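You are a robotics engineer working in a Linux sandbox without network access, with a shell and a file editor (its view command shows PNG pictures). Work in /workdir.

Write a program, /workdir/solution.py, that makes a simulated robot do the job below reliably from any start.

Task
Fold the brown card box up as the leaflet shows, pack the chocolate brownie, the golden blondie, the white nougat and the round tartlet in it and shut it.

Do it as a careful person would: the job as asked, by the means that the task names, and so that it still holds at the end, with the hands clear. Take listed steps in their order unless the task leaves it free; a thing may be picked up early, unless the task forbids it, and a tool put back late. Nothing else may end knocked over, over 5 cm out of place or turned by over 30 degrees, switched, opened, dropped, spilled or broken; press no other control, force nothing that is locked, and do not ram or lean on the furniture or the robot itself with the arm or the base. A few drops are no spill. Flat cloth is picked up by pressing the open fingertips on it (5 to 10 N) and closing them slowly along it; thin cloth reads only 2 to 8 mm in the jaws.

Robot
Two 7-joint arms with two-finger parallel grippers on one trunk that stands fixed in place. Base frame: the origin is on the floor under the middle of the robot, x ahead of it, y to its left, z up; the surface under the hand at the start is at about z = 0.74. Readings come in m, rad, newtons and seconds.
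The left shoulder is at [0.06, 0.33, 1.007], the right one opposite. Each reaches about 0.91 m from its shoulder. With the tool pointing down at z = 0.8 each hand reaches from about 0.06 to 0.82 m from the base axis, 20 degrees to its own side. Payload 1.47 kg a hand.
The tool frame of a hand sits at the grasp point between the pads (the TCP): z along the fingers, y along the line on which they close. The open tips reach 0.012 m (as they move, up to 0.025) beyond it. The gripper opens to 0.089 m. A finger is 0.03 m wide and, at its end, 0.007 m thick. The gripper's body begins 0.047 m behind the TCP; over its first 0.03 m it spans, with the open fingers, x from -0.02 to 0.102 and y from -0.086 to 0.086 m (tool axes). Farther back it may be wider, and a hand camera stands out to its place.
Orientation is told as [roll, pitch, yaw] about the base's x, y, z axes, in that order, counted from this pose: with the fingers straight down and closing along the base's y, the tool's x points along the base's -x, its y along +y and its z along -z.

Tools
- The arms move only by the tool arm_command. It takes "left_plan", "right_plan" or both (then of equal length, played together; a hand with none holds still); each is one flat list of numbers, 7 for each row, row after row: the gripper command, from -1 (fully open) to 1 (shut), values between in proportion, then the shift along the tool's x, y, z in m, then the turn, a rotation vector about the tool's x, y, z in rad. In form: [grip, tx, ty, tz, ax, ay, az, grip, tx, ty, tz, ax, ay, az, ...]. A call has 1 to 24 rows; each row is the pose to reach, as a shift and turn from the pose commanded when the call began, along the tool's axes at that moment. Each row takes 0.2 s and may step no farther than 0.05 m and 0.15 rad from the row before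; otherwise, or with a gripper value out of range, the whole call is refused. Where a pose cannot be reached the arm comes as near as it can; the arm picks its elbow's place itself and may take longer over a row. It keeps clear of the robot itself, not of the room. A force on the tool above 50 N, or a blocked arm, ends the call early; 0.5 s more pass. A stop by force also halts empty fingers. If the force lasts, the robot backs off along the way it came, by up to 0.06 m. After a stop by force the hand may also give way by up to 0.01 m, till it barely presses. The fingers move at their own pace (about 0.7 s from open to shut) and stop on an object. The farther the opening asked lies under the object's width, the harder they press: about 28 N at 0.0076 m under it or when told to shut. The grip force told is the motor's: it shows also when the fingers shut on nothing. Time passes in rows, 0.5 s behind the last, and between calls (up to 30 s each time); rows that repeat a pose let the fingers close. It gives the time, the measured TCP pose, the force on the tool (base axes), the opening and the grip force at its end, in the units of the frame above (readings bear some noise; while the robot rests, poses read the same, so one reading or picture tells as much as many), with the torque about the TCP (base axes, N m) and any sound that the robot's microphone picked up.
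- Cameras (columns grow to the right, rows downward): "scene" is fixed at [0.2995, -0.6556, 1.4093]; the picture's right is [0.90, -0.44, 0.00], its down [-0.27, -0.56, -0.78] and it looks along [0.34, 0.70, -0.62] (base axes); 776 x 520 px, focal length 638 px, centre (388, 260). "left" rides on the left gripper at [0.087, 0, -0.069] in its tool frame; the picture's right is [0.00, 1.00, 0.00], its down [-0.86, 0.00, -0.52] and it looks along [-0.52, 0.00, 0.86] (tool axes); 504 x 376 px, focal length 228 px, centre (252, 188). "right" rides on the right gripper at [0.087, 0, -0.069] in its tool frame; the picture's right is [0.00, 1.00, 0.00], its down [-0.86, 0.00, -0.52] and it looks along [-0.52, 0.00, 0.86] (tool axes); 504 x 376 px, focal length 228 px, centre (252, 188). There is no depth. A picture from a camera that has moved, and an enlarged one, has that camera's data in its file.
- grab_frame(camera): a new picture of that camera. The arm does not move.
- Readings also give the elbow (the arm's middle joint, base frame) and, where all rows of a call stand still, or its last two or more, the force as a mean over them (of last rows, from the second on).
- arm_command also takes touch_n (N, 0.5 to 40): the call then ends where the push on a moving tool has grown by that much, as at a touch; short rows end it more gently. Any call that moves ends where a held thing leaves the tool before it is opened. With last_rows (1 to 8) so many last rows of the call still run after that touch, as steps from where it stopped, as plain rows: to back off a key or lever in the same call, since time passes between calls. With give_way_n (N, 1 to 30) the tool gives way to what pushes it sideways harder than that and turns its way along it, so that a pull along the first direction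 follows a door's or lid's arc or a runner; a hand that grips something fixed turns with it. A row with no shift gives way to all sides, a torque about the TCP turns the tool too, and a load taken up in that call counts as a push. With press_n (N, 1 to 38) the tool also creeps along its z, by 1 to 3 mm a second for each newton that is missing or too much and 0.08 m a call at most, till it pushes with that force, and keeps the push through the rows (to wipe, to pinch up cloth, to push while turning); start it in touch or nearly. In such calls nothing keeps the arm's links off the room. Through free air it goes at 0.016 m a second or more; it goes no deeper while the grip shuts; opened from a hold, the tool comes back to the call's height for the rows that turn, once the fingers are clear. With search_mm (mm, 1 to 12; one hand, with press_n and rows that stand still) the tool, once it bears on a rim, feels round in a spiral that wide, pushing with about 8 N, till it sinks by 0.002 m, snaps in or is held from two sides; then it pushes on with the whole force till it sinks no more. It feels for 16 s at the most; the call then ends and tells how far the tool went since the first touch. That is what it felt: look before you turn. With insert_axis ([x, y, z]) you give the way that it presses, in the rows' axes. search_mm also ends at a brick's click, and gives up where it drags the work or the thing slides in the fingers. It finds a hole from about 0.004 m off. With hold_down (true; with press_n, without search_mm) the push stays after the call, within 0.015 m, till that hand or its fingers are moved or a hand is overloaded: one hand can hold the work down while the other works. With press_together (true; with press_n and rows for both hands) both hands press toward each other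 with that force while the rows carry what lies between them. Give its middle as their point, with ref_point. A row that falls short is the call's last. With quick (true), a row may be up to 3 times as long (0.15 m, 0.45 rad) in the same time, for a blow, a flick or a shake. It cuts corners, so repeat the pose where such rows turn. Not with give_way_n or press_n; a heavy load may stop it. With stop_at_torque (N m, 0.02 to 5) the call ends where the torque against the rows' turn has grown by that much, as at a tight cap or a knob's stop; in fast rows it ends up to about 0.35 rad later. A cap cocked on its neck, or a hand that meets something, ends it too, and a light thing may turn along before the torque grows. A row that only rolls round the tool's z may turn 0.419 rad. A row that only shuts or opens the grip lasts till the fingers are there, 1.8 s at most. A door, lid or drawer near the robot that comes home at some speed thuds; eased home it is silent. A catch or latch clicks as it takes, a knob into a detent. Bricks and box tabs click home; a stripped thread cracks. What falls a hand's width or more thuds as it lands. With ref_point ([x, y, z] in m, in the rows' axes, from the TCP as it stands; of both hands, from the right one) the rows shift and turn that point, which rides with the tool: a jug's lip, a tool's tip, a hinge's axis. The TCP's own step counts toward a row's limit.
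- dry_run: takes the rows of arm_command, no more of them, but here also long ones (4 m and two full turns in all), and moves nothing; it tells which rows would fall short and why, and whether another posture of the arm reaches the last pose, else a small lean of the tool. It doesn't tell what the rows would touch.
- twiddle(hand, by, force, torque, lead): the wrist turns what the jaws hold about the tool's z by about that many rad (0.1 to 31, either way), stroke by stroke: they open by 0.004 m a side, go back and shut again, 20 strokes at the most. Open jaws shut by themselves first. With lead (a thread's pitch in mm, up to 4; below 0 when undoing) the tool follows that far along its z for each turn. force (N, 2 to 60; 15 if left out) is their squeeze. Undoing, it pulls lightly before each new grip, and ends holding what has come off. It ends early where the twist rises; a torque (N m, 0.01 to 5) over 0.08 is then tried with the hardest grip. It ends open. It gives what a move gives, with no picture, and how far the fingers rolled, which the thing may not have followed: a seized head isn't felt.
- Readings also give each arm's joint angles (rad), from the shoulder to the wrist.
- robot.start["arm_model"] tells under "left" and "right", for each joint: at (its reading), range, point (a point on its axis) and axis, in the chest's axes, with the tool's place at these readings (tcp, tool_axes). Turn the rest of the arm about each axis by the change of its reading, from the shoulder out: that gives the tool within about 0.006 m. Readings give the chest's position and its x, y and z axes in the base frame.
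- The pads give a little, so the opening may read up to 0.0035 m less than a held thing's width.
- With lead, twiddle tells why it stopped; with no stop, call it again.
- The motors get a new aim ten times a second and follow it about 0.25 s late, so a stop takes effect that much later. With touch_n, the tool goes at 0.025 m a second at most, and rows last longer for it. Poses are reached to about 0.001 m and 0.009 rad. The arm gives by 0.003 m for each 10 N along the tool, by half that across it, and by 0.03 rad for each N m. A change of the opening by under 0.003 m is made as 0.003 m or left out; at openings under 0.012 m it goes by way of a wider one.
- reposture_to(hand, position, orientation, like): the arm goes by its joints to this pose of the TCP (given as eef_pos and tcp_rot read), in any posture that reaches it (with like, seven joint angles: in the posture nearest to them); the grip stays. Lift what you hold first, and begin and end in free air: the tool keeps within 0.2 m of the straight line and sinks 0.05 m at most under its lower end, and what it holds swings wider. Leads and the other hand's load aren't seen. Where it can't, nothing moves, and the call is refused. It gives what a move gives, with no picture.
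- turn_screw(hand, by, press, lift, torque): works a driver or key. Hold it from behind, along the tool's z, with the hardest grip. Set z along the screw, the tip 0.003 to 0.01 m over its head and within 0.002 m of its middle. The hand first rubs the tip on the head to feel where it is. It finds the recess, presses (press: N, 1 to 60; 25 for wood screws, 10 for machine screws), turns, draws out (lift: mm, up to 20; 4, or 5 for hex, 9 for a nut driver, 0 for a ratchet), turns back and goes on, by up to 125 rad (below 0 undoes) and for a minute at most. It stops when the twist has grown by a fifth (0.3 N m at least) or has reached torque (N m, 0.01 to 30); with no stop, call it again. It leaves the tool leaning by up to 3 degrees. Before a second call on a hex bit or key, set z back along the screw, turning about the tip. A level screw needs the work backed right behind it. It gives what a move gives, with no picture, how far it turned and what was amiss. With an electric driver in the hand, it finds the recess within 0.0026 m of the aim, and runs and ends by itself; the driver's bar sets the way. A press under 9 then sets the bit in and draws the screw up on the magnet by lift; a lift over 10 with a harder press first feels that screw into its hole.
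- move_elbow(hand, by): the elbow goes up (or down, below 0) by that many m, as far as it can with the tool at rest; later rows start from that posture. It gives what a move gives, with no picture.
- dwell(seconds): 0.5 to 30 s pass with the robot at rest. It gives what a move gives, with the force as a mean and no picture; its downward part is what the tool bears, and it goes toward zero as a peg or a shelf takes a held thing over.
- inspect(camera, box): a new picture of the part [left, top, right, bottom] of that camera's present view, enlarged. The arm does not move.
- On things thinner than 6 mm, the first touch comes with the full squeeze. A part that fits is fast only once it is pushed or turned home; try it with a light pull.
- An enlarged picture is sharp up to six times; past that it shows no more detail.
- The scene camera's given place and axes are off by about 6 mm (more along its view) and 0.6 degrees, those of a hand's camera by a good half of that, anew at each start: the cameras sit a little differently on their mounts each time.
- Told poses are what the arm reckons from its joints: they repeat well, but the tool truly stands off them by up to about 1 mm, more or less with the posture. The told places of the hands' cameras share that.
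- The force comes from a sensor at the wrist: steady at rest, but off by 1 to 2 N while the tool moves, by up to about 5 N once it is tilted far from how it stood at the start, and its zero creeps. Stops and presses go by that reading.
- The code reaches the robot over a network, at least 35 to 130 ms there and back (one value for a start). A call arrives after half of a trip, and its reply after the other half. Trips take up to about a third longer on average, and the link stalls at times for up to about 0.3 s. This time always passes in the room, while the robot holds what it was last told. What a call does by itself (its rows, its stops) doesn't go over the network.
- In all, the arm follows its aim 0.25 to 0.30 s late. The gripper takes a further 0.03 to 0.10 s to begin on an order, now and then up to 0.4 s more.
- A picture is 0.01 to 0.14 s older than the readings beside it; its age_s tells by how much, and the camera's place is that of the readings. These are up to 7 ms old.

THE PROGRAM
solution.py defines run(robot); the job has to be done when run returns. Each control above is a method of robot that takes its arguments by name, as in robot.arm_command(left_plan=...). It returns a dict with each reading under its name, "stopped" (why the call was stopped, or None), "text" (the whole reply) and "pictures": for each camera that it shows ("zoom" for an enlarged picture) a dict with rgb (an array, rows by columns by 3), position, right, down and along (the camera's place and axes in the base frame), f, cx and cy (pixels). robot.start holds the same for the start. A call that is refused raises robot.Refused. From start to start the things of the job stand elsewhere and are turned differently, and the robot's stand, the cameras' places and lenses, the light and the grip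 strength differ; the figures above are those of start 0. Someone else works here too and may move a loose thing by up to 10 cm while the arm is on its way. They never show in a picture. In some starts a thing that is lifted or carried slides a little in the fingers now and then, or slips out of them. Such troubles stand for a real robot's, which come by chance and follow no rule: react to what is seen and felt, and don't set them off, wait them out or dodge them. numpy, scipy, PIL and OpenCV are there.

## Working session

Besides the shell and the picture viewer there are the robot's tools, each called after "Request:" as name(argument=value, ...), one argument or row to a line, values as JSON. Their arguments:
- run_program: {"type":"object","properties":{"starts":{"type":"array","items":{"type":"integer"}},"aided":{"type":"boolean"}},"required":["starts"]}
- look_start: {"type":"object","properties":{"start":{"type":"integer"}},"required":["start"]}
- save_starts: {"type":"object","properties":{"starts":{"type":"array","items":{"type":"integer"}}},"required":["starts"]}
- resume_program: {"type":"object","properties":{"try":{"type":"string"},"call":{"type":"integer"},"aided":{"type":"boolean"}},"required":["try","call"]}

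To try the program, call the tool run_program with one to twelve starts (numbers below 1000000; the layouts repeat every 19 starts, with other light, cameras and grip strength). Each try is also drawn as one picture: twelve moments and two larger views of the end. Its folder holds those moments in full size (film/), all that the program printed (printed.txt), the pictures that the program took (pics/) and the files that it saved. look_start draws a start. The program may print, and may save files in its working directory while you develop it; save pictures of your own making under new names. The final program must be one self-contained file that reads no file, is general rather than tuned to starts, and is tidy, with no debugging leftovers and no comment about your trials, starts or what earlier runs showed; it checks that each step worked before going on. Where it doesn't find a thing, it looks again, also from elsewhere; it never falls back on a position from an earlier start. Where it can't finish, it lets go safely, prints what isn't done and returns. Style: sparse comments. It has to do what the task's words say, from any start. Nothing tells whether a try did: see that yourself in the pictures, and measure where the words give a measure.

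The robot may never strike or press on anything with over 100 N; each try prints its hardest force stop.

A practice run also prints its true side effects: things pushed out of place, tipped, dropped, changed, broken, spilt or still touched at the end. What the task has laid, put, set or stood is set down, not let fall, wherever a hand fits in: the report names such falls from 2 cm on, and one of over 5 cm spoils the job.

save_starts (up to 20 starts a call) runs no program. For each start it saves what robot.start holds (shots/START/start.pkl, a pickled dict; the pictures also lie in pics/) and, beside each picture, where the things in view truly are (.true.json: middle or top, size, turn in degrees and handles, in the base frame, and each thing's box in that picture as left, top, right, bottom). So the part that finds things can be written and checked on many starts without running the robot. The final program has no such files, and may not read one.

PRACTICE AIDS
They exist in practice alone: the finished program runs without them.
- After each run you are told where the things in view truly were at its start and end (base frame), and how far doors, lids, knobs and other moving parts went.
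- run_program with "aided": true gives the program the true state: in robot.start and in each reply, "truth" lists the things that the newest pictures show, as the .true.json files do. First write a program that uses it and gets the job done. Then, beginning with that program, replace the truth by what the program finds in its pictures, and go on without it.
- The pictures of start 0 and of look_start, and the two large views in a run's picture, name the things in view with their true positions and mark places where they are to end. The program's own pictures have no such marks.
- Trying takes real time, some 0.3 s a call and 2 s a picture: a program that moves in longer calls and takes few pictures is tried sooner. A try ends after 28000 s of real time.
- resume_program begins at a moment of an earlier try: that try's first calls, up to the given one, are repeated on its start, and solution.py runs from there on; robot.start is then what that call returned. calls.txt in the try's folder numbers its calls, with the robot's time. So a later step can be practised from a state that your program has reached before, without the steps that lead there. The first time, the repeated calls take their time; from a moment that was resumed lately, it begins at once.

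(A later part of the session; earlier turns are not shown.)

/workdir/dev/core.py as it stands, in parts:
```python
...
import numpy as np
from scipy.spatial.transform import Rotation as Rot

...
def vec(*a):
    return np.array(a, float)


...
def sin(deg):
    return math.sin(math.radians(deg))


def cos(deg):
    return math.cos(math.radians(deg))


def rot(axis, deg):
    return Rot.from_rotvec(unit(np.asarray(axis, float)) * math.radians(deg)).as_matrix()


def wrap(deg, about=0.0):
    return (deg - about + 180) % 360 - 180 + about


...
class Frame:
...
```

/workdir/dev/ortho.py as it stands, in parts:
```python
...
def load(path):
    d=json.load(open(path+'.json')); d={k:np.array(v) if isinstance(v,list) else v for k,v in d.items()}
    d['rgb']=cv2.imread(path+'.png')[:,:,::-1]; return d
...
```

View /workdir/view/o.png

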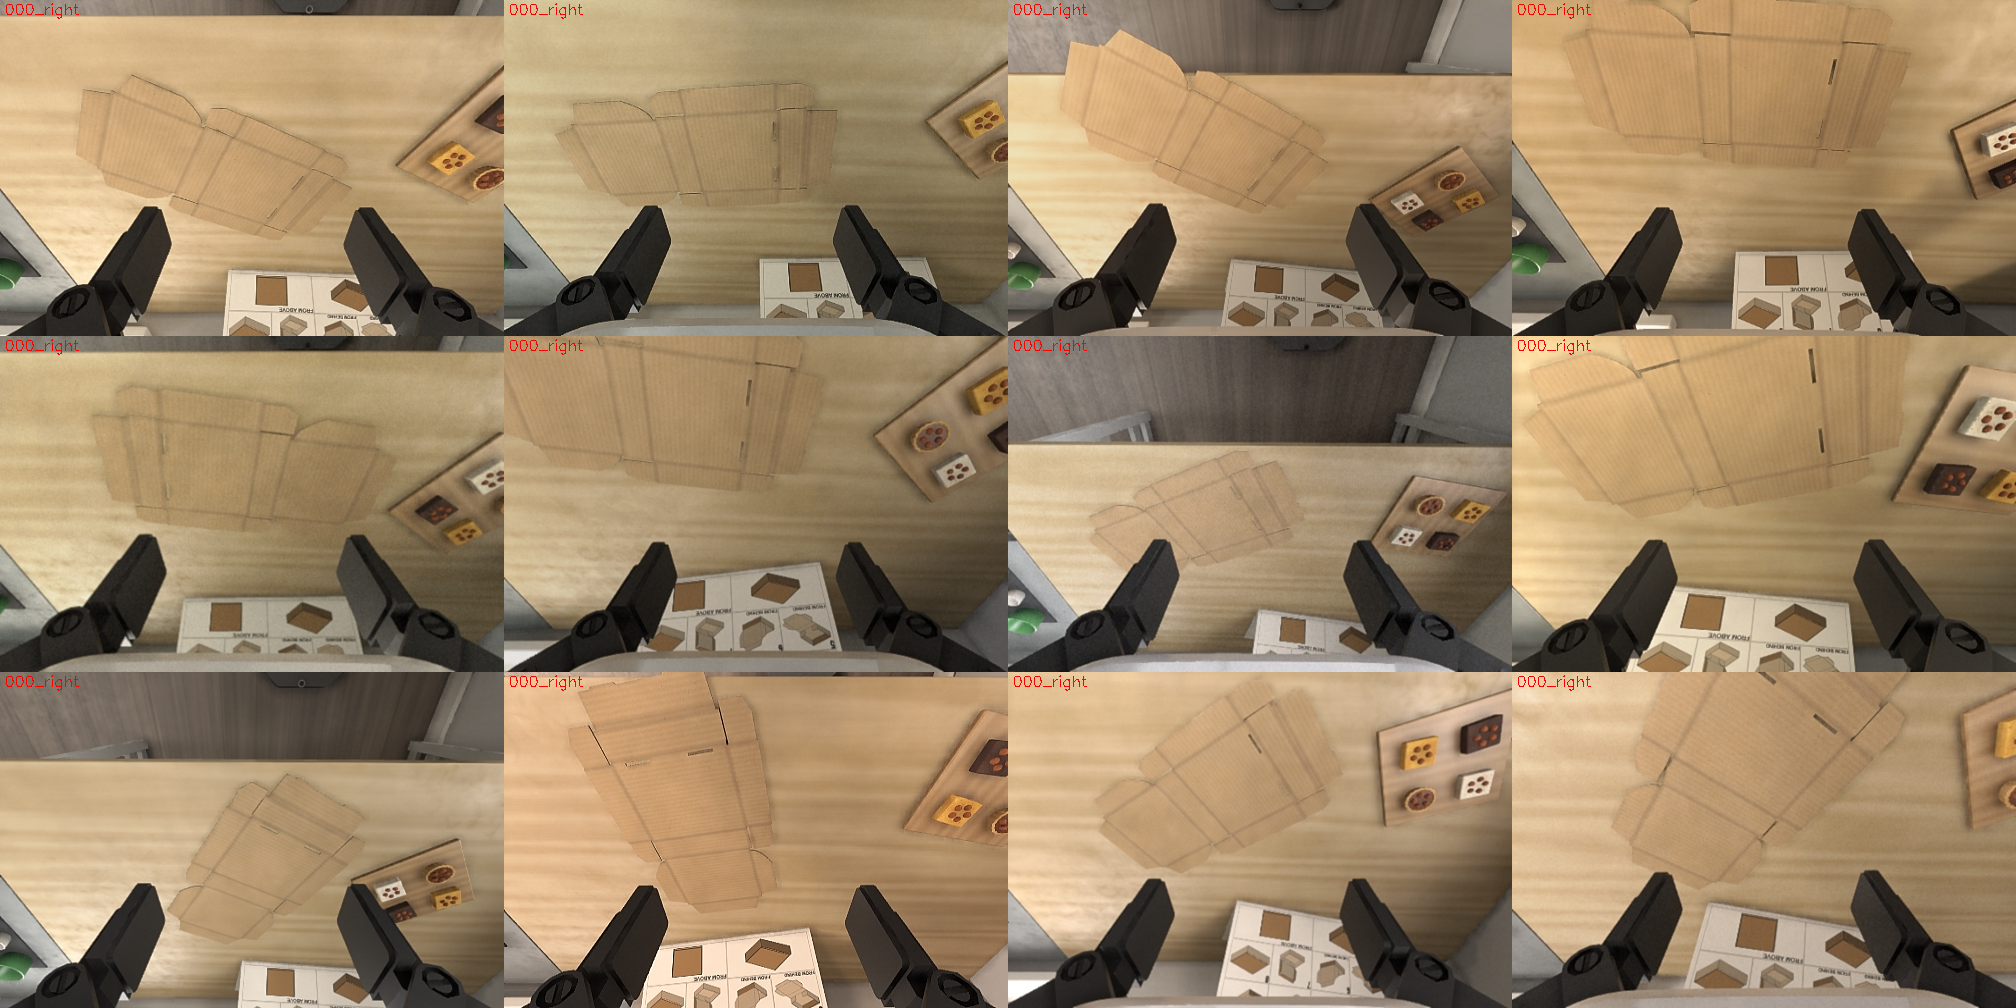

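```bash
cd /workdir; cat > dev/top.py <<'E'
import pickle, cv2, numpy as np, sys
def ortho(c, x0, x1, y0, y1, d, z=0.74):
    xs, ys = np.arange(x1, x0, -d), np.arange(y1, y0, -d)
    P = np.stack([*np.meshgrid(xs, ys, indexing='ij'), np.full((len(xs), len(ys)), z)], -1) - np.array(c['position'])
    Zc = P @ np.array(c['along'])
    u = c['cx'] + c['f'] * (P @ np.array(c['right'])) / Zc - 0.5; v = c['cy'] + c['f'] * (P @ np.array(c['down'])) / Zc - 0.5
    u[Zc < 0.02] = -9
    return cv2.remap(np.ascontiguousarray(c['rgb']), u.astype('f4'), v.astype('f4'), cv2.INTER_LINEAR)
if __name__ == '__main__':
    ims = []
    for s in range(19):
        r = pickle.load(open(f'shots/{s}/start.pkl', 'rb'))
        im = ortho(r['pictures']['right'], 0.1, 1.15, -0.8, 0.5, 0.0033)[..., ::-1].copy()
        for x in np.arange(0.2, 1.15, 0.2): cv2.line(im, (0, int((1.15 - x) / 0.0033)), (8, int((1.15 - x) / 0.0033)), (0, 0, 255), 2)
        for y in np.arange(-0.6, 0.5, 0.2): cv2.line(im, (int((0.5 - y) / 0.0033), 0), (int((0.5 - y) / 0.0033), 8 if abs(y) > .01 else 300), (0, 0, 255), 1)
        cv2.putText(im, str(s), (12, 25), 0, 0.7, (0, 255, 255), 2); ims.append(im)
    ims.append(ims[0] * 0)
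    cv2.imwrite('view/o.png', np.vstack([np.hstack(ims[i:i + 5]) for i in range(0, 20, 5)]))
E
python3 dev/top.py
```

```text
(no output)
```

View /workdir/view/o.png

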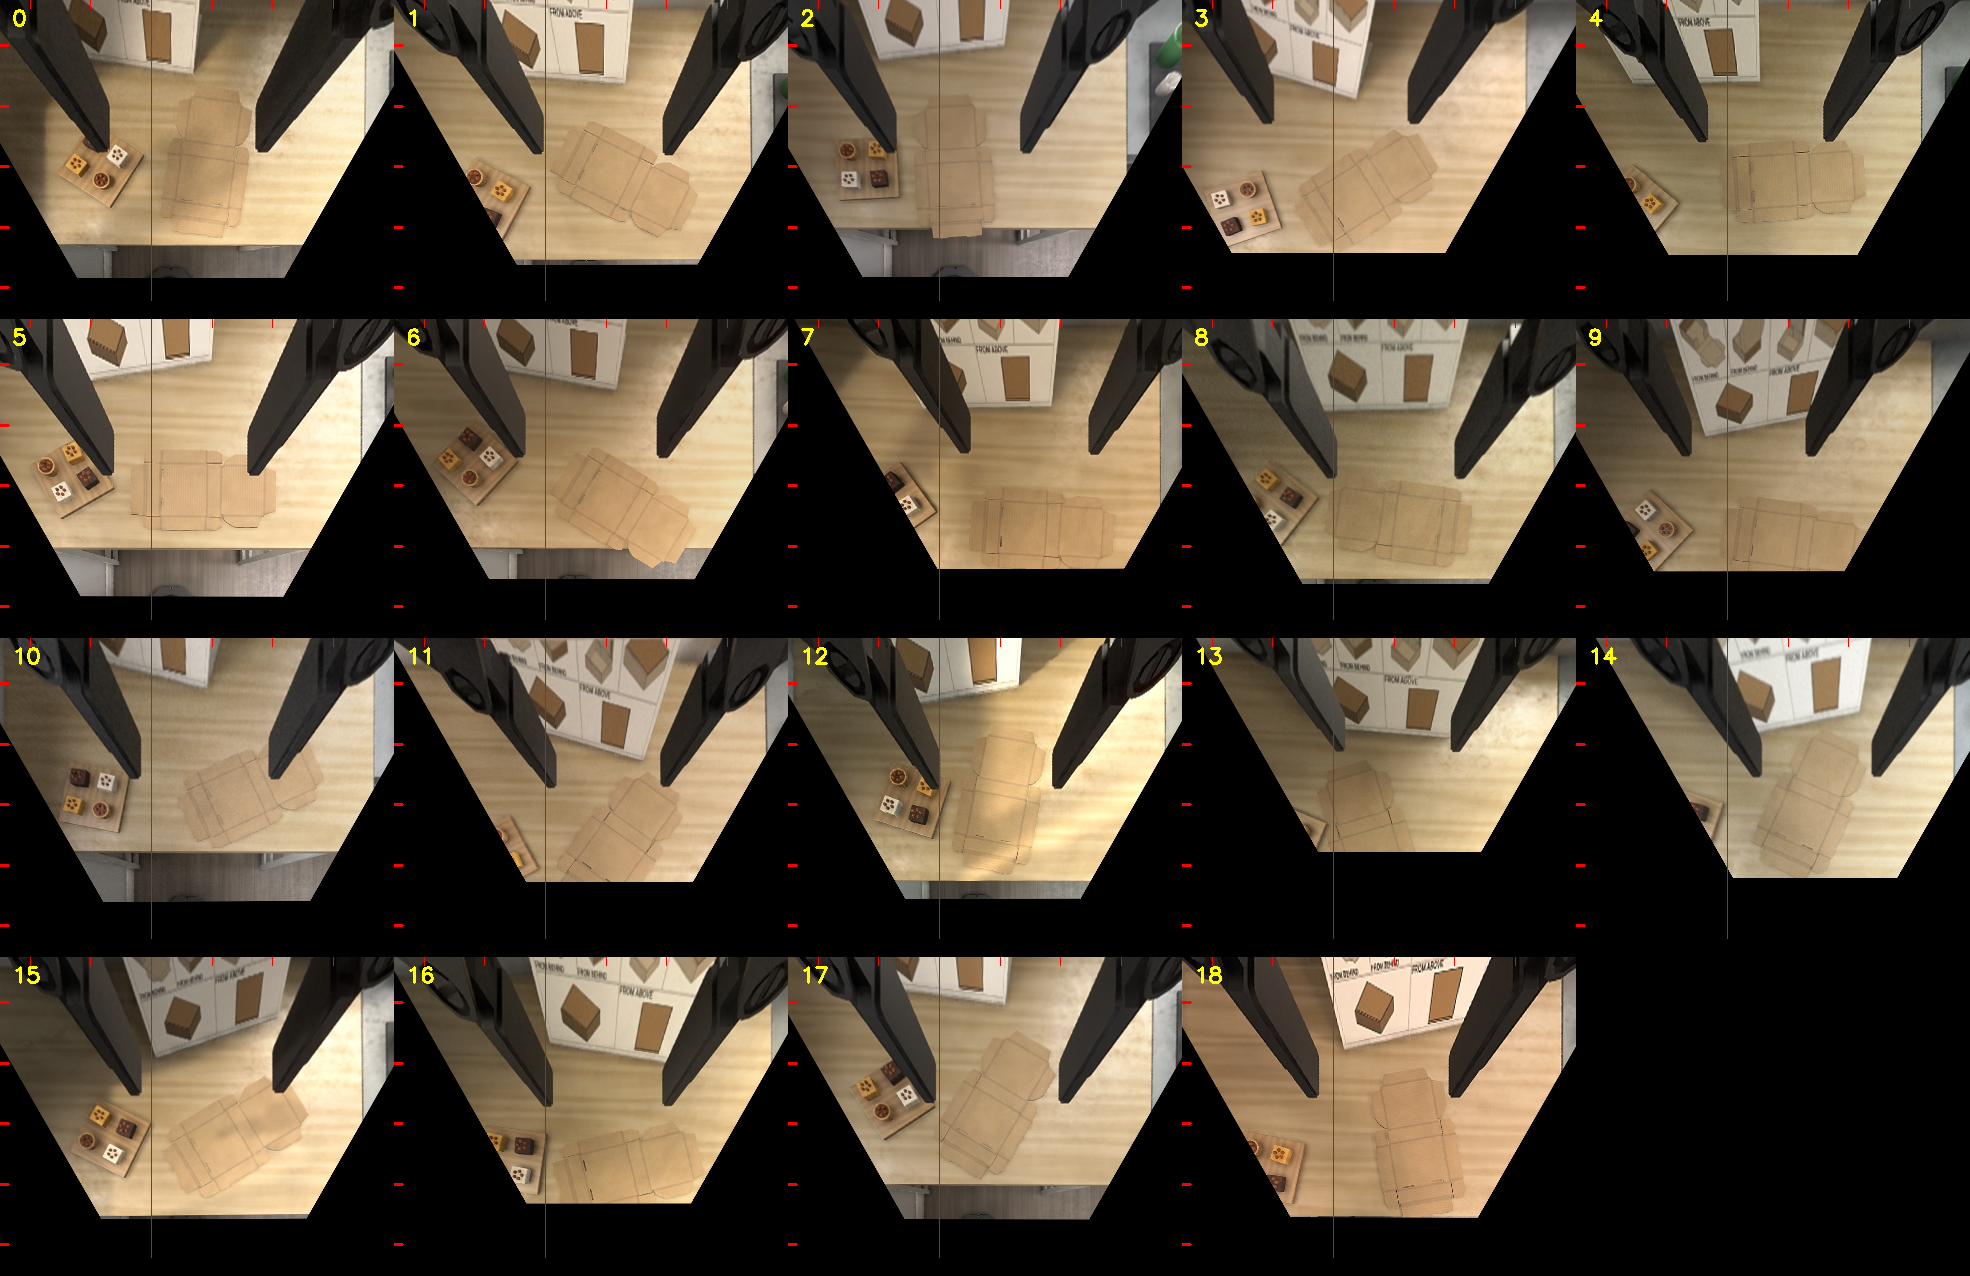

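```bash
cd /workdir; cat > dev/v1.py <<'E'


# The blank, in the frame of its base: x to the right, y toward the lid.
TABLE = 0.74
HALF_X, HALF_Y, WALL, CARD = 0.0865, 0.0765, 0.045, 0.003
BACK, LID, LID_X, FLAP = 0.0445, 0.142, 0.082, 0.038
EAR_Y = {-1: -0.0745, 1: 0.076}

# name: parent, middle of the crease, way out from it, length, half width
PANELS = {'front': (None, (0, -HALF_Y), -Y, WALL, 0.083),
          'rim': ('front', (0, -HALF_Y - WALL), -Y, 0.006, 0.083),
          'inner': ('rim', (0, -HALF_Y - WALL - 0.006), -Y, 0.0455, 0.08),
          'back': (None, (0, HALF_Y), Y, BACK, 0.083),
          'lid': ('back', (0, HALF_Y + BACK), Y, LID, LID_X),
          'tuck': ('lid', (0, HALF_Y + BACK + LID), Y, FLAP, 0.076)}
for s in (-1, 1):
    PANELS['side', s] = None, (s * HALF_X, 0), s * X, WALL, 0.074
    PANELS['wing', s] = 'lid', (s * LID_X, 0.2), s * X, FLAP, 0.055
    for e, length in ((-1, 0.058), (1, BACK)):
        PANELS['ear', s, e] = ('side', s), (s * (HALF_X + WALL / 2), EAR_Y[e]), e * Y, length, 0.02


def unfold(folds):
    """Each panel's crease middle, way out, way along the crease and inward normal, for the folds in degrees."""
    moved, out = {None: (np.eye(3), np.zeros(3))}, {}
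    for name, (parent, middle, way, _, _) in PANELS.items():
        (R, t), hinge, axis = moved[parent], vec(*middle, CARD / 2), np.cross(way, Z)
        S = R @ rot(axis, folds.get(name, 0))
        moved[name] = S, R @ hinge + t - S @ hinge
        out[name] = R @ hinge + t, S @ way, S @ axis, S @ Z
    return out


def strokes(middle, along, half):
    n = max(1, round(half / 0.009))
    return [np.r_[middle + along * half * u, along] for u in (2 * np.arange(n) + 1) / n - 1]


def dark_lines(folds):
    """Short strokes (place, direction) along what shows dark: flat creases, the slots, upturned cut edges."""
    out = []
    for name, (hinge, way, along, normal) in unfold(folds).items():
        length, half = PANELS[name][3:]
        if name in ('rim', 'inner'):
            hinge, half = hinge + way * (0.003 if name == 'rim' else 1), half * (name == 'rim')
        if not folds.get(name) and normal[2] > 0.99 and half:
            out += strokes(hinge + normal * CARD / 2, along, half - 0.003)
        elif name[0] == 'side':
            out += strokes(hinge + way * length, along, half - 0.003)
    return np.array(out)


class View:
    def __init__(self, picture, mount=np.zeros(6)):
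        self.rgb, self.f = picture['rgb'], picture['f']
        self.middle = vec(picture['cx'], picture['cy']) - 0.5
        self.told = np.array(picture['position']), np.column_stack([picture[k] for k in ('right', 'down', 'along')])
        self.remount(mount)
        self.grey = np.log(self.rgb.astype('f4').sum(2) + 30)

    def remount(self, mount):
        p, R = self.told
        self.p, self.R = p + R @ mount[:3], R @ Rot.from_rotvec(mount[3:]).as_matrix()

    def pixel(self, P):
        q = (P - self.p) @ self.R
        return q[..., :2] / np.maximum(q[..., 2:], 1e-3) * self.f + self.middle

    def ray(self, uv):
        return np.concatenate([(uv - self.middle) / self.f, np.ones_like(uv[..., :1])], -1) @ self.R.T

    def sample(self, image, P):
        uv = np.clip(self.pixel(P), -9, 9999).astype('f4')
        return cv2.remap(image, uv.reshape(len(uv), -1, 2), None, cv2.INTER_LINEAR, borderValue=(np.nan,) * 3).reshape(uv.shape[:-1] + image.shape[2:])


def grid(middle, half, step, z):
    x, y = (middle[i] + step * np.arange(-round(half / step), round(half / step) + 1) for i in (0, 1))
    return np.stack(np.meshgrid(x, y, [z], indexing='ij'), -1)[:, :, 0]


def search(view, lines, middle, half, yaws, step=0.003):
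    """The place and turn, within `half` of `middle`, at which the most lines fall on dark ridges."""
    n, pad = 2 * round(half / step) + 1, round(0.29 / step)
    layers = {}
    for z in np.unique(lines[:, 2].round(3)):
        flat = view.sample(cv2.GaussianBlur(view.grey, (0, 0), 0.7), grid(middle, (n // 2 + pad) * step, step, TABLE + z))
        flat = cv2.GaussianBlur(flat, (5, 5), 0.8)
        layers[z] = [np.nan_to_num(cv2.Sobel(flat, -1, i, j)) for i, j in ((0, 2), (1, 1), (2, 0))]
    best = -np.inf, None
    for yaw in yaws:
        total, ridges = np.zeros((n, n), 'f4'), {}
        for line in lines:
            z, (a, b, _) = line[2].round(3), rot(Z, yaw) @ line[3:]
            key = z, round(abs(line[3]), 1)
            if key not in ridges:
                xx, xy, yy = layers[z]
                ridges[key] = np.clip((b * b - a * a) * (xx - yy) - 4 * a * b * xy, -0.06, 0.06).astype('f4')
            i, j = np.round((rot(Z, yaw) @ line[:3])[:2] / step).astype(int) + pad
            total += ridges[key][i:i + n, j:j + n]
        i, j = np.unravel_index(total.argmax(), total.shape)
        if total[i, j] > best[0]:
            best = total[i, j], Frame((middle[0] + (i - n // 2) * step, middle[1] + (j - n // 2) * step, TABLE), yaw)
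    return best[1], best[0] / len(lines) / 0.06


def ridges(view, B, lines, gate):
    """For each line, the pixel of the darkest ridge near it and how dark that is."""
    P, T = B.o + lines[:, :3] @ B.R.T, lines[:, 3:] @ B.R.T
    N = np.cross(T, P - view.p)
    N /= np.linalg.norm(N, axis=1)[:, None]
    step, k = 0.0004, round(gate / 0.0004)
    u, v = step * np.arange(-k - 15, k + 16), np.linspace(-0.008, 0.008, 9)
    profile = view.sample(view.grey, P[:, None, None] + u[:, None, None] * N[:, None, None] + v[:, None] * T[:, None, None]).mean(2)
    x = np.arange(-15, 16) / 4.5
    hat = (x * x - 1) * np.exp(-x * x / 2)
    hat = (hat - hat.mean()) / hat[hat > 0].sum()
    dark = np.nan_to_num(np.lib.stride_tricks.sliding_window_view(profile, 31, 1) @ hat)
    i = dark.argmax(1)
    depth = dark.max(1) * (i > 0) * (i < 2 * k)
    return view.pixel(P + N * ((i - k) * step)[:, None]), depth


def misses(view, B, lines, uv):
    N = np.cross(lines[:, 3:] @ B.R.T, view.ray(uv))
    return np.sum((B.o + lines[:, :3] @ B.R.T - view.p) * N, 1) / np.linalg.norm(N, axis=1)


def refine(view, B, lines):
    for gate in (0.007, 0.004, 0.003):
        uv, depth = ridges(view, B, lines, gate)
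        ok = depth > 0.012
        if ok.sum() < 8:
            return B, 0
        moved = lambda x: Frame(B.o + (x[0], x[1], 0), B.yaw + 300 * x[2])
        B = moved(least_squares(lambda x: misses(view, moved(x), lines[ok], uv[ok]), np.zeros(3), loss='cauchy', f_scale=gate / 4).x)
    return B, np.mean(ok & (np.abs(misses(view, B, lines, uv)) < 0.0015))
E
sed -i 's/^from scipy.spatial.transform import Rotation as Rot/from scipy.optimize import least_squares\nfrom scipy.spatial.transform import Rotation as Rot/' dev/core.py
cat > dev/t1.py <<'E'
import pickle, json, time, sys
exec(open('dev/core.py').read() + open('dev/v1.py').read())
np.set_printoptions(precision=1, suppress=True)
L = dark_lines({}); print(len(L))
acc = 0; cnt = 0; res = []
for s in range(19):
    r = pickle.load(open(f'shots/{s}/start.pkl', 'rb'))
    b = [t for t in json.load(open(f'shots/{s}/pics/000_scene.true.json'))['things'] + json.load(open(f'shots/{s}/pics/000_right.true.json'))['things'] if t['name'] == 'brown card box'][0]
    v = View(r['pictures']['right']); t = time.time()
    B, sc = search(v, L, (0.55, -0.15), 0.3, np.arange(-180, 180, 2.0)); t = time.time() - t
    C, q = refine(v, B, L)
    # free camera
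    for gate in (0.006, 0.004, 0.003):
        uv, d = ridges(v, C, L, gate); ok = d > 0.012
        def f(m):
            v.remount(m); return np.r_[misses(v, C, L[ok], uv[ok]), m[:3] * 0.02, m[3:] * 0.01]
        m = least_squares(f, np.zeros(6), loss='cauchy', f_scale=0.001).x; e = f(m)[:-6]
    full = np.full(len(L), np.nan); full[ok] = e; res.append(full)
    print(s, 'score %.2f' % sc, 'err', (C.o - b['centre'])[:2] * 1000, '%.1f' % wrap(C.yaw - b['yaw']), 'q %.2f' % q, 't %.1f' % t, 'n', ok.sum(), 'med %.2f' % (np.median(np.abs(e)) * 1000), 'depth %.3f' % np.median(d[ok]), m[:3] * 1000, np.degrees(m[3:]))
    G = grid((0, 0.06), 0.26, 0.0005, CARD); I = v.sample(v.rgb.astype('f4'), C.o + G @ C.R.T)
    good = np.isfinite(I[..., 0]) & (I.sum(2) > 250); I = I / np.nanmedian(I[400:640, 300:500], (0, 1))
    acc = acc + np.where(good[..., None], I, 0); cnt = cnt + good
M = acc / np.maximum(cnt, 1)[..., None]
im = np.clip((M - 0.7) / 0.45 * 255, 0, 255).astype('u1')[220:820, :, ::-1].copy()
for l in L:
    cv2.circle(im, (int(round((l[1] - 0.06) / 0.0005 + 520)), int(round(l[0] / 0.0005 + 300))), 1, (0, 0, 255), -1)
cv2.imwrite('view/o.png', cv2.resize(im, None, fx=1.6, fy=1.6))
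print(np.nanmedian(res, 0) * 1000)
E
python3 dev/t1.py
```

```text
80
0 score 0.70 err [ 0.8 -1.2] 0.1 q 0.57 t 1.1 n 74 med 0.32 depth 0.060 [-2.5  5.4  6. ] [0.5 0.3 0. ]
1 score 0.85 err [-4.   4.5] -0.2 q 0.68 t 1.4 n 75 med 0.42 depth 0.060 [-1.4 -2.2 -4.4] [-0.4  0.4 -0.2]
2 score 0.78 err [-2.7  9.1] -0.5 q 0.57 t 1.3 n 71 med 0.35 depth 0.050 [  2.2  -0.6 -10.8] [ 0.2 -0.2 -0.2]
3 score 0.85 err [2.1 0.3] 0.1 q 0.76 t 1.3 n 78 med 0.46 depth 0.049 [ 1.5  8.6 -5.5] [0.9 0.1 0.1]
4 score 0.76 err [ 2.8 -1.3] -0.1 q 0.60 t 1.3 n 76 med 0.46 depth 0.064 [-1.9  2.3 -7.3] [0.2 0.6 0.1]
5 score 0.82 err [-1.8 -0.1] 0.2 q 0.64 t 1.2 n 74 med 0.43 depth 0.061 [-8.3  4.5 -5.7] [ 0.6  1.  -0. ]
6 score 0.81 err [-2.8  2.5] -0.1 q 0.74 t 1.1 n 74 med 0.40 depth 0.056 [-5.1  1.5 -6.7] [-0.   0.9  0.2]
7 score 0.78 err [0.3 4.4] -0.6 q 0.55 t 0.9 n 75 med 0.42 depth 0.058 [-0.6  5.4 -4.6] [0.4 0.2 0.1]
8 score 0.87 err [-6.   2.8] 0.4 q 0.69 t 0.8 n 76 med 0.53 depth 0.048 [ 8.5  4.  -6.2] [ 0.5 -1.3 -0.4]
9 score 0.61 err [1.9 3.1] 0.3 q 0.51 t 0.8 n 60 med 0.37 depth 0.054 [  2.5 -12.5 -12.1] [-2.   0.1 -0.2]
10 score 0.73 err [-2.   3.7] -0.2 q 0.68 t 0.8 n 73 med 0.43 depth 0.052 [-1.4  3.3 -9. ] [ 0.4  0.5 -0.1]
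11 score 0.71 err [-7.2 -0.4] 0.8 q 0.49 t 0.8 n 62 med 0.40 depth 0.054 [-7.1 -3.3 -6.6] [-0.7  1.2  0.1]
12 score 0.86 err [ 0.8 -2.8] 0.2 q 0.80 t 0.9 n 73 med 0.32 depth 0.074 [-1.9  1.5 -2.8] [0.2 0.3 0.1]
13 score 0.53 err [4.4 1.7] -0.7 q 0.56 t 0.9 n 47 med 0.40 depth 0.061 [-2.6  1.7  2.3] [0.4 0.4 0.2]
14 score 0.79 err [ 1.6 -2.2] -0.0 q 0.78 t 1.1 n 77 med 0.49 depth 0.043 [-1.4  4.9  0.4] [ 0.6  0.2 -0.1]
15 score 0.74 err [ 1.4 -3.7] 0.8 q 0.72 t 1.1 n 77 med 0.47 depth 0.052 [-6.1  7.8 -6.7] [0.8 0.9 0.3]
16 score 0.70 err [-3.6 -1.8] 0.4 q 0.71 t 1.0 n 70 med 0.47 depth 0.057 [-5.4  2.2  0.3] [0.3 0.7 0.4]
17 score 0.76 err [ 5.2 -2.5] 0.2 q 0.74 t 1.0 n 76 med 0.36 depth 0.059 [-3.9  4.8  0.5] [ 0.5  0.5 -0. ]
18 score 0.81 err [ 2.9 -1.1] -0.4 q 0.69 t 1.2 n 76 med 0.70 depth 0.063 [-5.   8.1  0.7] [0.9 0.7 0.8]
[-1.3 -0.1 -0.4 -2.2 -1.8 -1.6 -0.4 -0.1 -1.5  0.9  1.   1.3  0.8  1.2
  0.9  0.9  1.1  1.1  0.5  0.5  0.8  0.6  0.5  0.4  0.1  0.3  0.4 -0.7
 -0.4 -0.8 -0.7 -0.6 -0.4 -0.7 -0.  -0.7  0.1 -0.   0.   0.   0.   0.
  0.  -0.  -0.  -0.4 -0.3 -0.4 -0.4 -0.  -0.   0.1  0.1  0.4  0.4  0.4
  0.1 -0.5 -0.2 -0.2  2.8  2.5  0.   0.  -0.   0.   0.4 -0.4 -0.4 -0.4
  0.1  0.4  0.  -0.  -0.3  0.4  0.6  0.6  2.6  2.6]
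```

View /workdir/view/o.png

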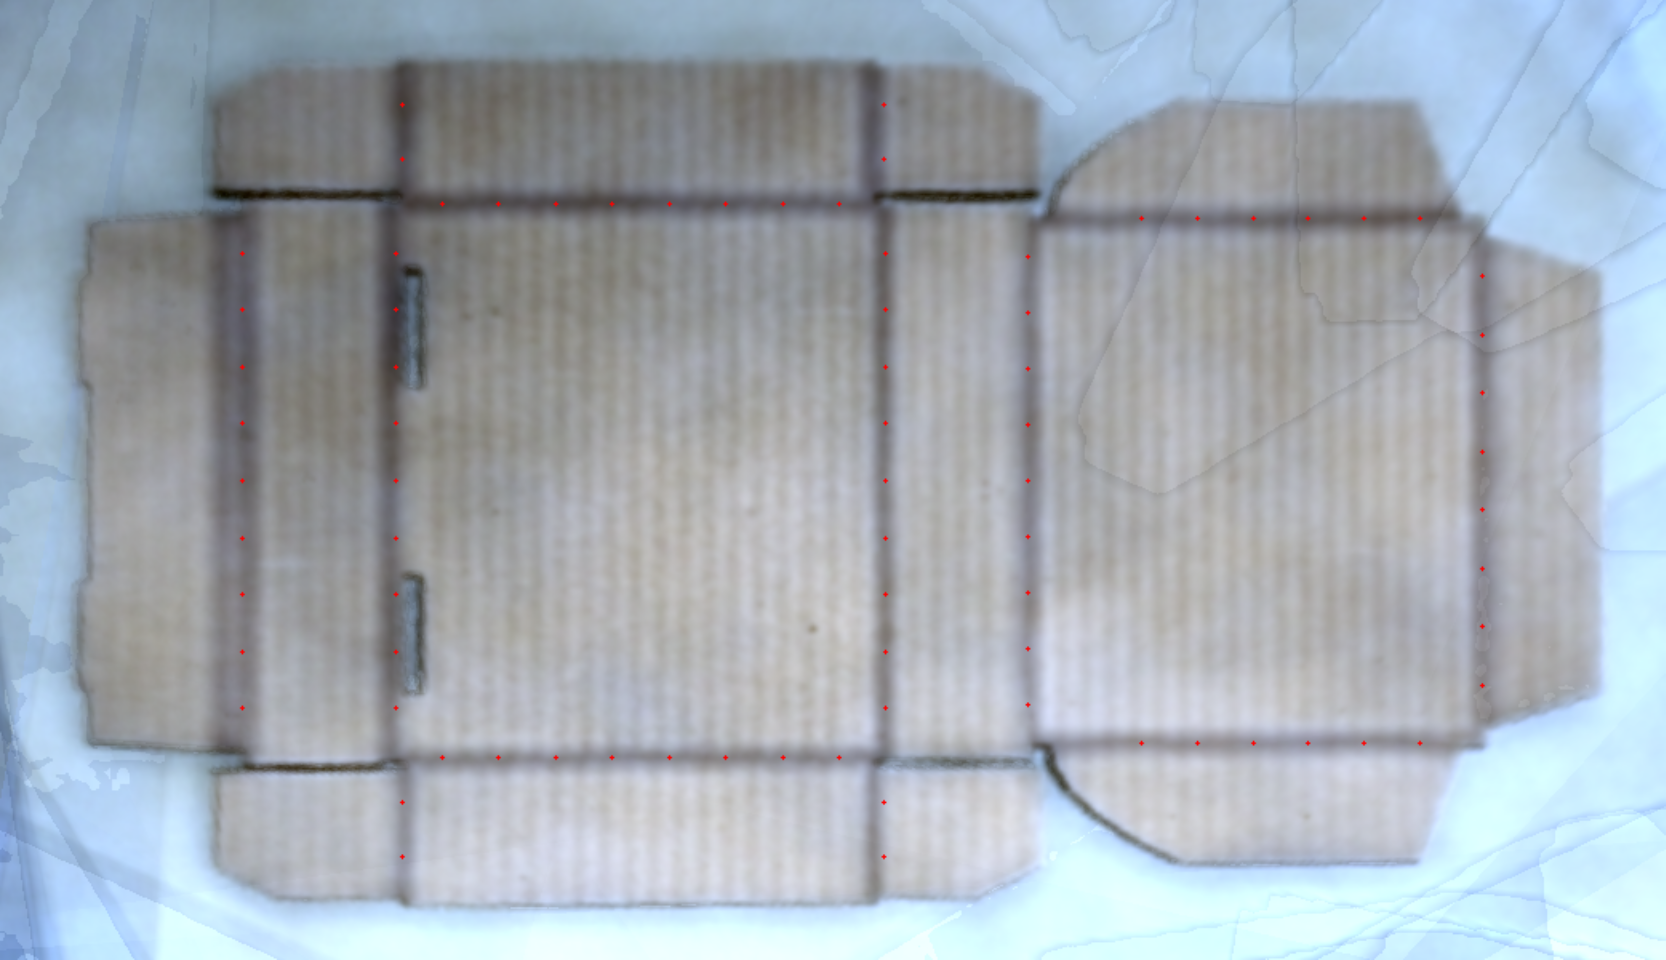

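```bash
cd /workdir; cat > dev/t2.py <<'E'
import json, glob, numpy as np, collections
from scipy.optimize import least_squares
S = []
for s in range(19):
    T = {}
    for f in glob.glob(f'shots/{s}/pics/*.true.json'):
        for t in json.load(open(f))['things']:
            n = t['name'].replace('brown card box', '').strip()
            if 'brown card' not in t['name'] or n == 'inside': continue
            T[n, 'c'] = t['centre'][:2]
            if 'pivot' in t: T[n, 'p'] = t['pivot'][:2]
            if n == '': T['yaw'] = t['yaw']
    S.append(T)
keys = sorted({k for T in S for k in T if k != 'yaw' and k != ('', 'c')})
def f(x):
    out = []
    for i, T in enumerate(S):
        a = np.radians(T['yaw'] + x[3 * i + 2]); R = np.array([[np.cos(a), -np.sin(a)], [np.sin(a), np.cos(a)]]); o = np.array(T['', 'c']) + x[3 * i:3 * i + 2]
        out += [*x[3 * i:3 * i + 2], x[3 * i + 2] * 0.001]
        for j, k in enumerate(keys):
            if k in T: out += list(o + R @ x[57 + 2 * j:59 + 2 * j] - T[k])
    return out
r = least_squares(f, np.zeros(57 + 2 * len(keys))); print(np.std(r.fun))
for j, k in enumerate(keys): print(k, np.round(r.x[57 + 2 * j:59 + 2 * j] * 1000, 1), sum(k in T for T in S))
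json.dump([[T['', 'c'][0] + r.x[3 * i], T['', 'c'][1] + r.x[3 * i + 1], T['yaw'] + r.x[3 * i + 2]] for i, T in enumerate(S)], open('dev/poses.json', 'w'))
E
python3 dev/t2.py
```

```text
0.0002685381452144463
('back wall', 'c') [ 0.2 99.3] 19
('back wall', 'p') [ 0.  76.8] 19
('front wall', 'c') [  0.1 -99.2] 18
('front wall', 'p') [  0.  -76.5] 18
('inner wall', 'c') [ 1.000e-01 -1.505e+02] 14
('inner wall', 'p') [  -0.  -128.3] 14
('left back ear', 'c') [-108.9   98.8] 9
('left back ear', 'p') [-109.6   73.3] 9
('left front ear', 'c') [-108.9 -101.7] 15
('left front ear', 'p') [-109.6  -73.1] 15
('left lid wing', 'c') [-98.9 196.2] 3
('left lid wing', 'p') [-82.2 193.3] 3
('left side', 'c') [-1.092e+02  1.000e-01] 15
('left side', 'p') [-86.5   0.1] 15
('lid', 'c') [  0.  193.2] 6
('lid', 'p') [-1.000e-01  1.215e+02] 6
('lid flap', 'c') [-1.00e-01  2.83e+02] 2
('lid flap', 'p') [1.000e-01 2.647e+02] 2
('right back ear', 'c') [109.   98.8] 16
('right back ear', 'p') [109.8  73.3] 16
('right front ear', 'c') [ 109.1 -101.5] 15
('right front ear', 'p') [109.7 -73.2] 15
('right lid wing', 'c') [ 99.1 196.1] 4
('right lid wing', 'p') [ 82.2 193.4] 4
('right side', 'c') [1.093e+02 1.000e-01] 19
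('right side', 'p') [86.5  0.2] 19
('wall top', 'c') [   0.2 -125. ] 17
('wall top', 'p') [   0.  -121.5] 17
```

```bash
cd /workdir; python3 - <<'E'
s=open('dev/v1.py').read()
s=s.replace("HALF_X, HALF_Y, WALL, CARD = 0.0865, 0.0765, 0.045, 0.003\nBACK, LID, LID_X, FLAP = 0.0445, 0.142, 0.082, 0.038\nEAR_Y = {-1: -0.0745, 1: 0.076}",
"HALF_X, HALF_Y, EAR_Y, WALL, RIM, CARD = 0.0865, 0.0765, 0.0732, 0.045, 0.0068, 0.003\nLID, LID_X, FLAP = 0.1433, 0.0822, 0.037")
s=s.replace("BACK","WALL").replace("-Y, 0.006, 0.083","-Y, RIM, 0.083").replace("WALL - 0.006)","WALL - RIM)").replace("EAR_Y[e]","e * EAR_Y").replace("(0.003 if name == 'rim'","(RIM / 2 if name == 'rim'").replace("(1, WALL))","(1, 0.052))")
open('dev/v1.py','w').write(s)
s=open('dev/t1.py').read()
s=s.replace("    v = View(","    b = json.load(open('dev/poses.json'))[s]; b = dict(centre=[b[0], b[1], 0], yaw=b[2])\n    v = View(")
open('dev/t1.py','w').write(s)
E
python3 dev/t1.py
```

```text
80
0 score 0.80 err [ 1.5 -1.8] -0.2 q 0.57 t 1.0 n 72 med 0.20 depth 0.060 [-2.7  3.6  6.9] [0.2 0.3 0.1]
1 score 0.88 err [-4.   4.3] -0.1 q 0.66 t 1.3 n 78 med 0.42 depth 0.060 [-1.   1.5 -7.2] [0.1 0.3 0. ]
2 score 0.78 err [-2.7  9.2] -0.0 q 0.56 t 0.9 n 71 med 0.07 depth 0.050 [  2.4  -2.7 -10.3] [-0.1 -0.2 -0.1]
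3 score 0.90 err [2.1 0.3] 0.1 q 0.70 t 1.0 n 71 med 0.41 depth 0.050 [ 1.1 -1.4 -3.8] [-0.3  0.  -0. ]
4 score 0.84 err [ 2.8 -1.2] 0.2 q 0.54 t 0.8 n 71 med 0.36 depth 0.065 [ 1.4 -0.5 -5. ] [-0.2  0.  -0. ]
5 score 0.84 err [-1.3  1.1] -0.1 q 0.82 t 0.9 n 72 med 0.39 depth 0.061 [ 1.4 -0.7  0.4] [-0.1 -0.2 -0. ]
6 score 0.82 err [-2.9  2.5] -0.0 q 0.76 t 0.8 n 78 med 0.45 depth 0.055 [-4.3  6.4 -8.2] [0.6 0.8 0.3]
7 score 0.81 err [0.3 4.1] -0.1 q 0.62 t 0.9 n 74 med 0.35 depth 0.060 [ 6.8 -3.5 -4. ] [-0.8 -0.9 -0.5]
8 score 0.92 err [-6.7  2.4] -0.2 q 0.72 t 0.9 n 75 med 0.45 depth 0.049 [-3.1 -5.4 -3.7] [-0.7  0.4  0.1]
9 score 0.62 err [2.3 3.4] 0.0 q 0.54 t 1.3 n 64 med 0.37 depth 0.054 [  5.2 -11.3 -10.7] [-1.8 -0.2 -0.4]
10 score 0.77 err [-2.1  3.4] 0.0 q 0.62 t 1.4 n 69 med 0.38 depth 0.053 [ 1.8 -0.6 -5.5] [-0.1  0.  -0. ]
11 score 0.69 err [-7.6 -0.3] 0.3 q 0.51 t 1.3 n 64 med 0.40 depth 0.054 [-1.3 -2.7 -6.2] [-0.6  0.1  0.1]
12 score 0.89 err [ 0.5 -2.5] 0.2 q 0.86 t 0.9 n 72 med 0.09 depth 0.074 [-2.4 -1.3 -2.2] [-0.1  0.3  0.1]
13 score 0.59 err [3.8 1.1] -0.3 q 0.61 t 1.1 n 49 med 0.35 depth 0.061 [-0.9 -0.4 -1. ] [-0.1  0.1  0. ]
14 score 0.85 err [ 0.1 -1.4] 0.0 q 0.79 t 0.9 n 71 med 0.37 depth 0.045 [-4.2 -1.2  3.1] [-0.2  0.6  0.2]
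15 score 0.81 err [ 0.9 -3.1] 0.6 q 0.86 t 0.9 n 70 med 0.40 depth 0.054 [-5.2 -0.9 -3.5] [-0.2  0.7  0.2]
16 score 0.73 err [-4.4 -0.4] 0.1 q 0.71 t 0.9 n 64 med 0.33 depth 0.060 [-1.2 -4.   1.2] [-0.6  0.   0. ]
17 score 0.87 err [ 5.1 -2.3] -0.2 q 0.85 t 0.9 n 74 med 0.31 depth 0.060 [-2.9  1.3  2.8] [0.1 0.4 0.1]
18 score 0.84 err [ 2.5 -0.9] -0.4 q 0.78 t 1.0 n 73 med 0.33 depth 0.066 [-0.6 -0.   5.5] [-0.2 -0.   0.2]
[-0.6 -0.2 -0.3 -0.7 -0.4 -0.3  0.   0.4 -0.5  2.6 -1.7 -2.1  0.3 -1.7
  1.5  0.3  0.5  1.8 -0.   0.1  0.4  0.1  0.4 -0.  -0.   0.   0.  -0.9
 -0.7 -0.9 -0.8 -0.4 -0.4 -0.4 -0.  -0.7 -0.  -0.  -0.   0.   0.1  0.1
  0.4  0.4  0.4 -0.   0.1 -0.  -0.1  0.1  0.   0.1  0.3  0.4  0.4  0.3
  0.1 -0.4  0.   0.1  0.   0.3  0.   0.3  0.1  0.3  0.5 -0.3 -0.3 -0.2
  0.1  0.4  0.   0.  -0.2  0.4  0.3  0.5  0.4  0.3]
```

```bash
cd /workdir; cat > dev/t3.py <<'E'
import pickle, json, time, sys
exec(open('dev/core.py').read() + open('dev/v1.py').read())
np.set_printoptions(precision=2, suppress=True, linewidth=200)
N = ['chocolate brownie', 'golden blondie', 'white nougat', 'round tartlet']
rows = [[] for n in N]; F = [[] for n in N]
for s in range(19):
    r = pickle.load(open(f'shots/{s}/start.pkl', 'rb')); v = View(r['pictures']['left'])
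    T = {t['name']: t for t in json.load(open(f'shots/{s}/pics/000_left.true.json'))['things']}
    for k, n in enumerate(N):
        if n not in T: rows[k].append(np.zeros((101, 101, 3), 'u1')); continue
        G = grid(T[n]['centre'], 0.05, 0.001, 0.77); I = v.sample(v.rgb.astype('f4'), G); rows[k].append(np.nan_to_num(I).astype('u1'))
        rr = np.hypot(*(G[..., :2] - T[n]['centre'][:2]).T).T
        Lg = np.log(I + 8); F[k].append(np.nanmean(Lg[rr < 0.021], 0) - np.nanmedian(Lg[(rr > 0.04) & (rr < 0.046)], 0))
im = np.vstack([np.hstack(r) for r in rows]); cv2.imwrite('view/o.png', im[..., ::-1])
for k, n in enumerate(N):
    f = np.array(F[k]); g = np.c_[f.mean(1), f[:, 0] - f[:, 1], f[:, 1] - f[:, 2]]; print(n); print(g.T)
E
python3 dev/t3.py
```

```text
chocolate brownie
[[-0.41 -0.61 -0.44 -0.52 -0.59 -0.62 -0.47 -0.58 -0.57 -0.57 -0.43   nan -0.52 -0.53 -0.56 -0.61 -0.55  0.12 -0.6 ]
 [ 0.14  0.14  0.12  0.14  0.14  0.17  0.21  0.17  0.16  0.13  0.13   nan  0.14  0.13  0.16  0.18  0.16  0.12  0.14]
 [-0.05 -0.11 -0.09 -0.09 -0.11 -0.07 -0.02 -0.09 -0.09 -0.12 -0.09   nan -0.08 -0.11 -0.1  -0.07 -0.09  0.12 -0.12]]
golden blondie
[[-0.   -0.16 -0.02 -0.06 -0.07 -0.19 -0.   -0.02 -0.   -0.1   0.05 -0.34 -0.03 -0.07 -0.02  0.11 -0.08 -0.01 -0.11]
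 [ 0.08  0.14  0.08  0.11  0.12  0.15  0.12  0.1   0.12  0.13  0.1   0.22  0.12  0.11  0.11  0.09  0.12  0.09  0.12]
 [ 0.21  0.31  0.23  0.25  0.29  0.29  0.24  0.29  0.29  0.29  0.29  0.32  0.32  0.29  0.3   0.29  0.29  0.23  0.29]]
white nougat
[[ 0.18  0.18  0.33  0.25  0.21  0.21  0.27  0.25  0.31  0.25  0.23  0.21  0.31  0.29  0.3   0.24  0.21 -0.72  0.26]
 [-0.06 -0.03 -0.09 -0.04 -0.03 -0.05 -0.04 -0.04 -0.07 -0.07 -0.03 -0.04 -0.07 -0.08 -0.08 -0.13 -0.01 -0.08 -0.05]
 [-0.14 -0.14 -0.16 -0.13 -0.12 -0.15 -0.13 -0.18 -0.18 -0.17 -0.15 -0.15 -0.15 -0.16 -0.2  -0.21 -0.13 -0.14 -0.15]]
round tartlet
[[-0.39 -0.64 -0.4  -0.41 -0.51 -0.58 -0.42 -0.61 -0.55 -0.57 -0.44 -0.68 -0.33 -0.53 -0.52 -0.46 -0.57 -0.34 -0.56]
 [ 0.22  0.31  0.21  0.23  0.25  0.29  0.24  0.27  0.25  0.24  0.25  0.27  0.23  0.25  0.26  0.23  0.27  0.2   0.26]
 [ 0.16  0.18  0.12  0.13  0.14  0.17  0.15  0.17  0.17  0.06  0.13  0.1   0.16  0.12  0.11  0.13  0.15  0.09  0.14]]/workdir/dev/t3.py:13: RuntimeWarning: Mean of empty slice
  Lg = np.log(I + 8); F[k].append(np.nanmean(Lg[rr < 0.021], 0) - np.nanmedian(Lg[(rr > 0.04) & (rr < 0.046)], 0))
numpy/lib/_nanfunctions_impl.py:1216: RuntimeWarning: All-NaN slice encountered
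  return fnb._ureduce(a, func=_nanmedian, keepdims=keepdims,
```

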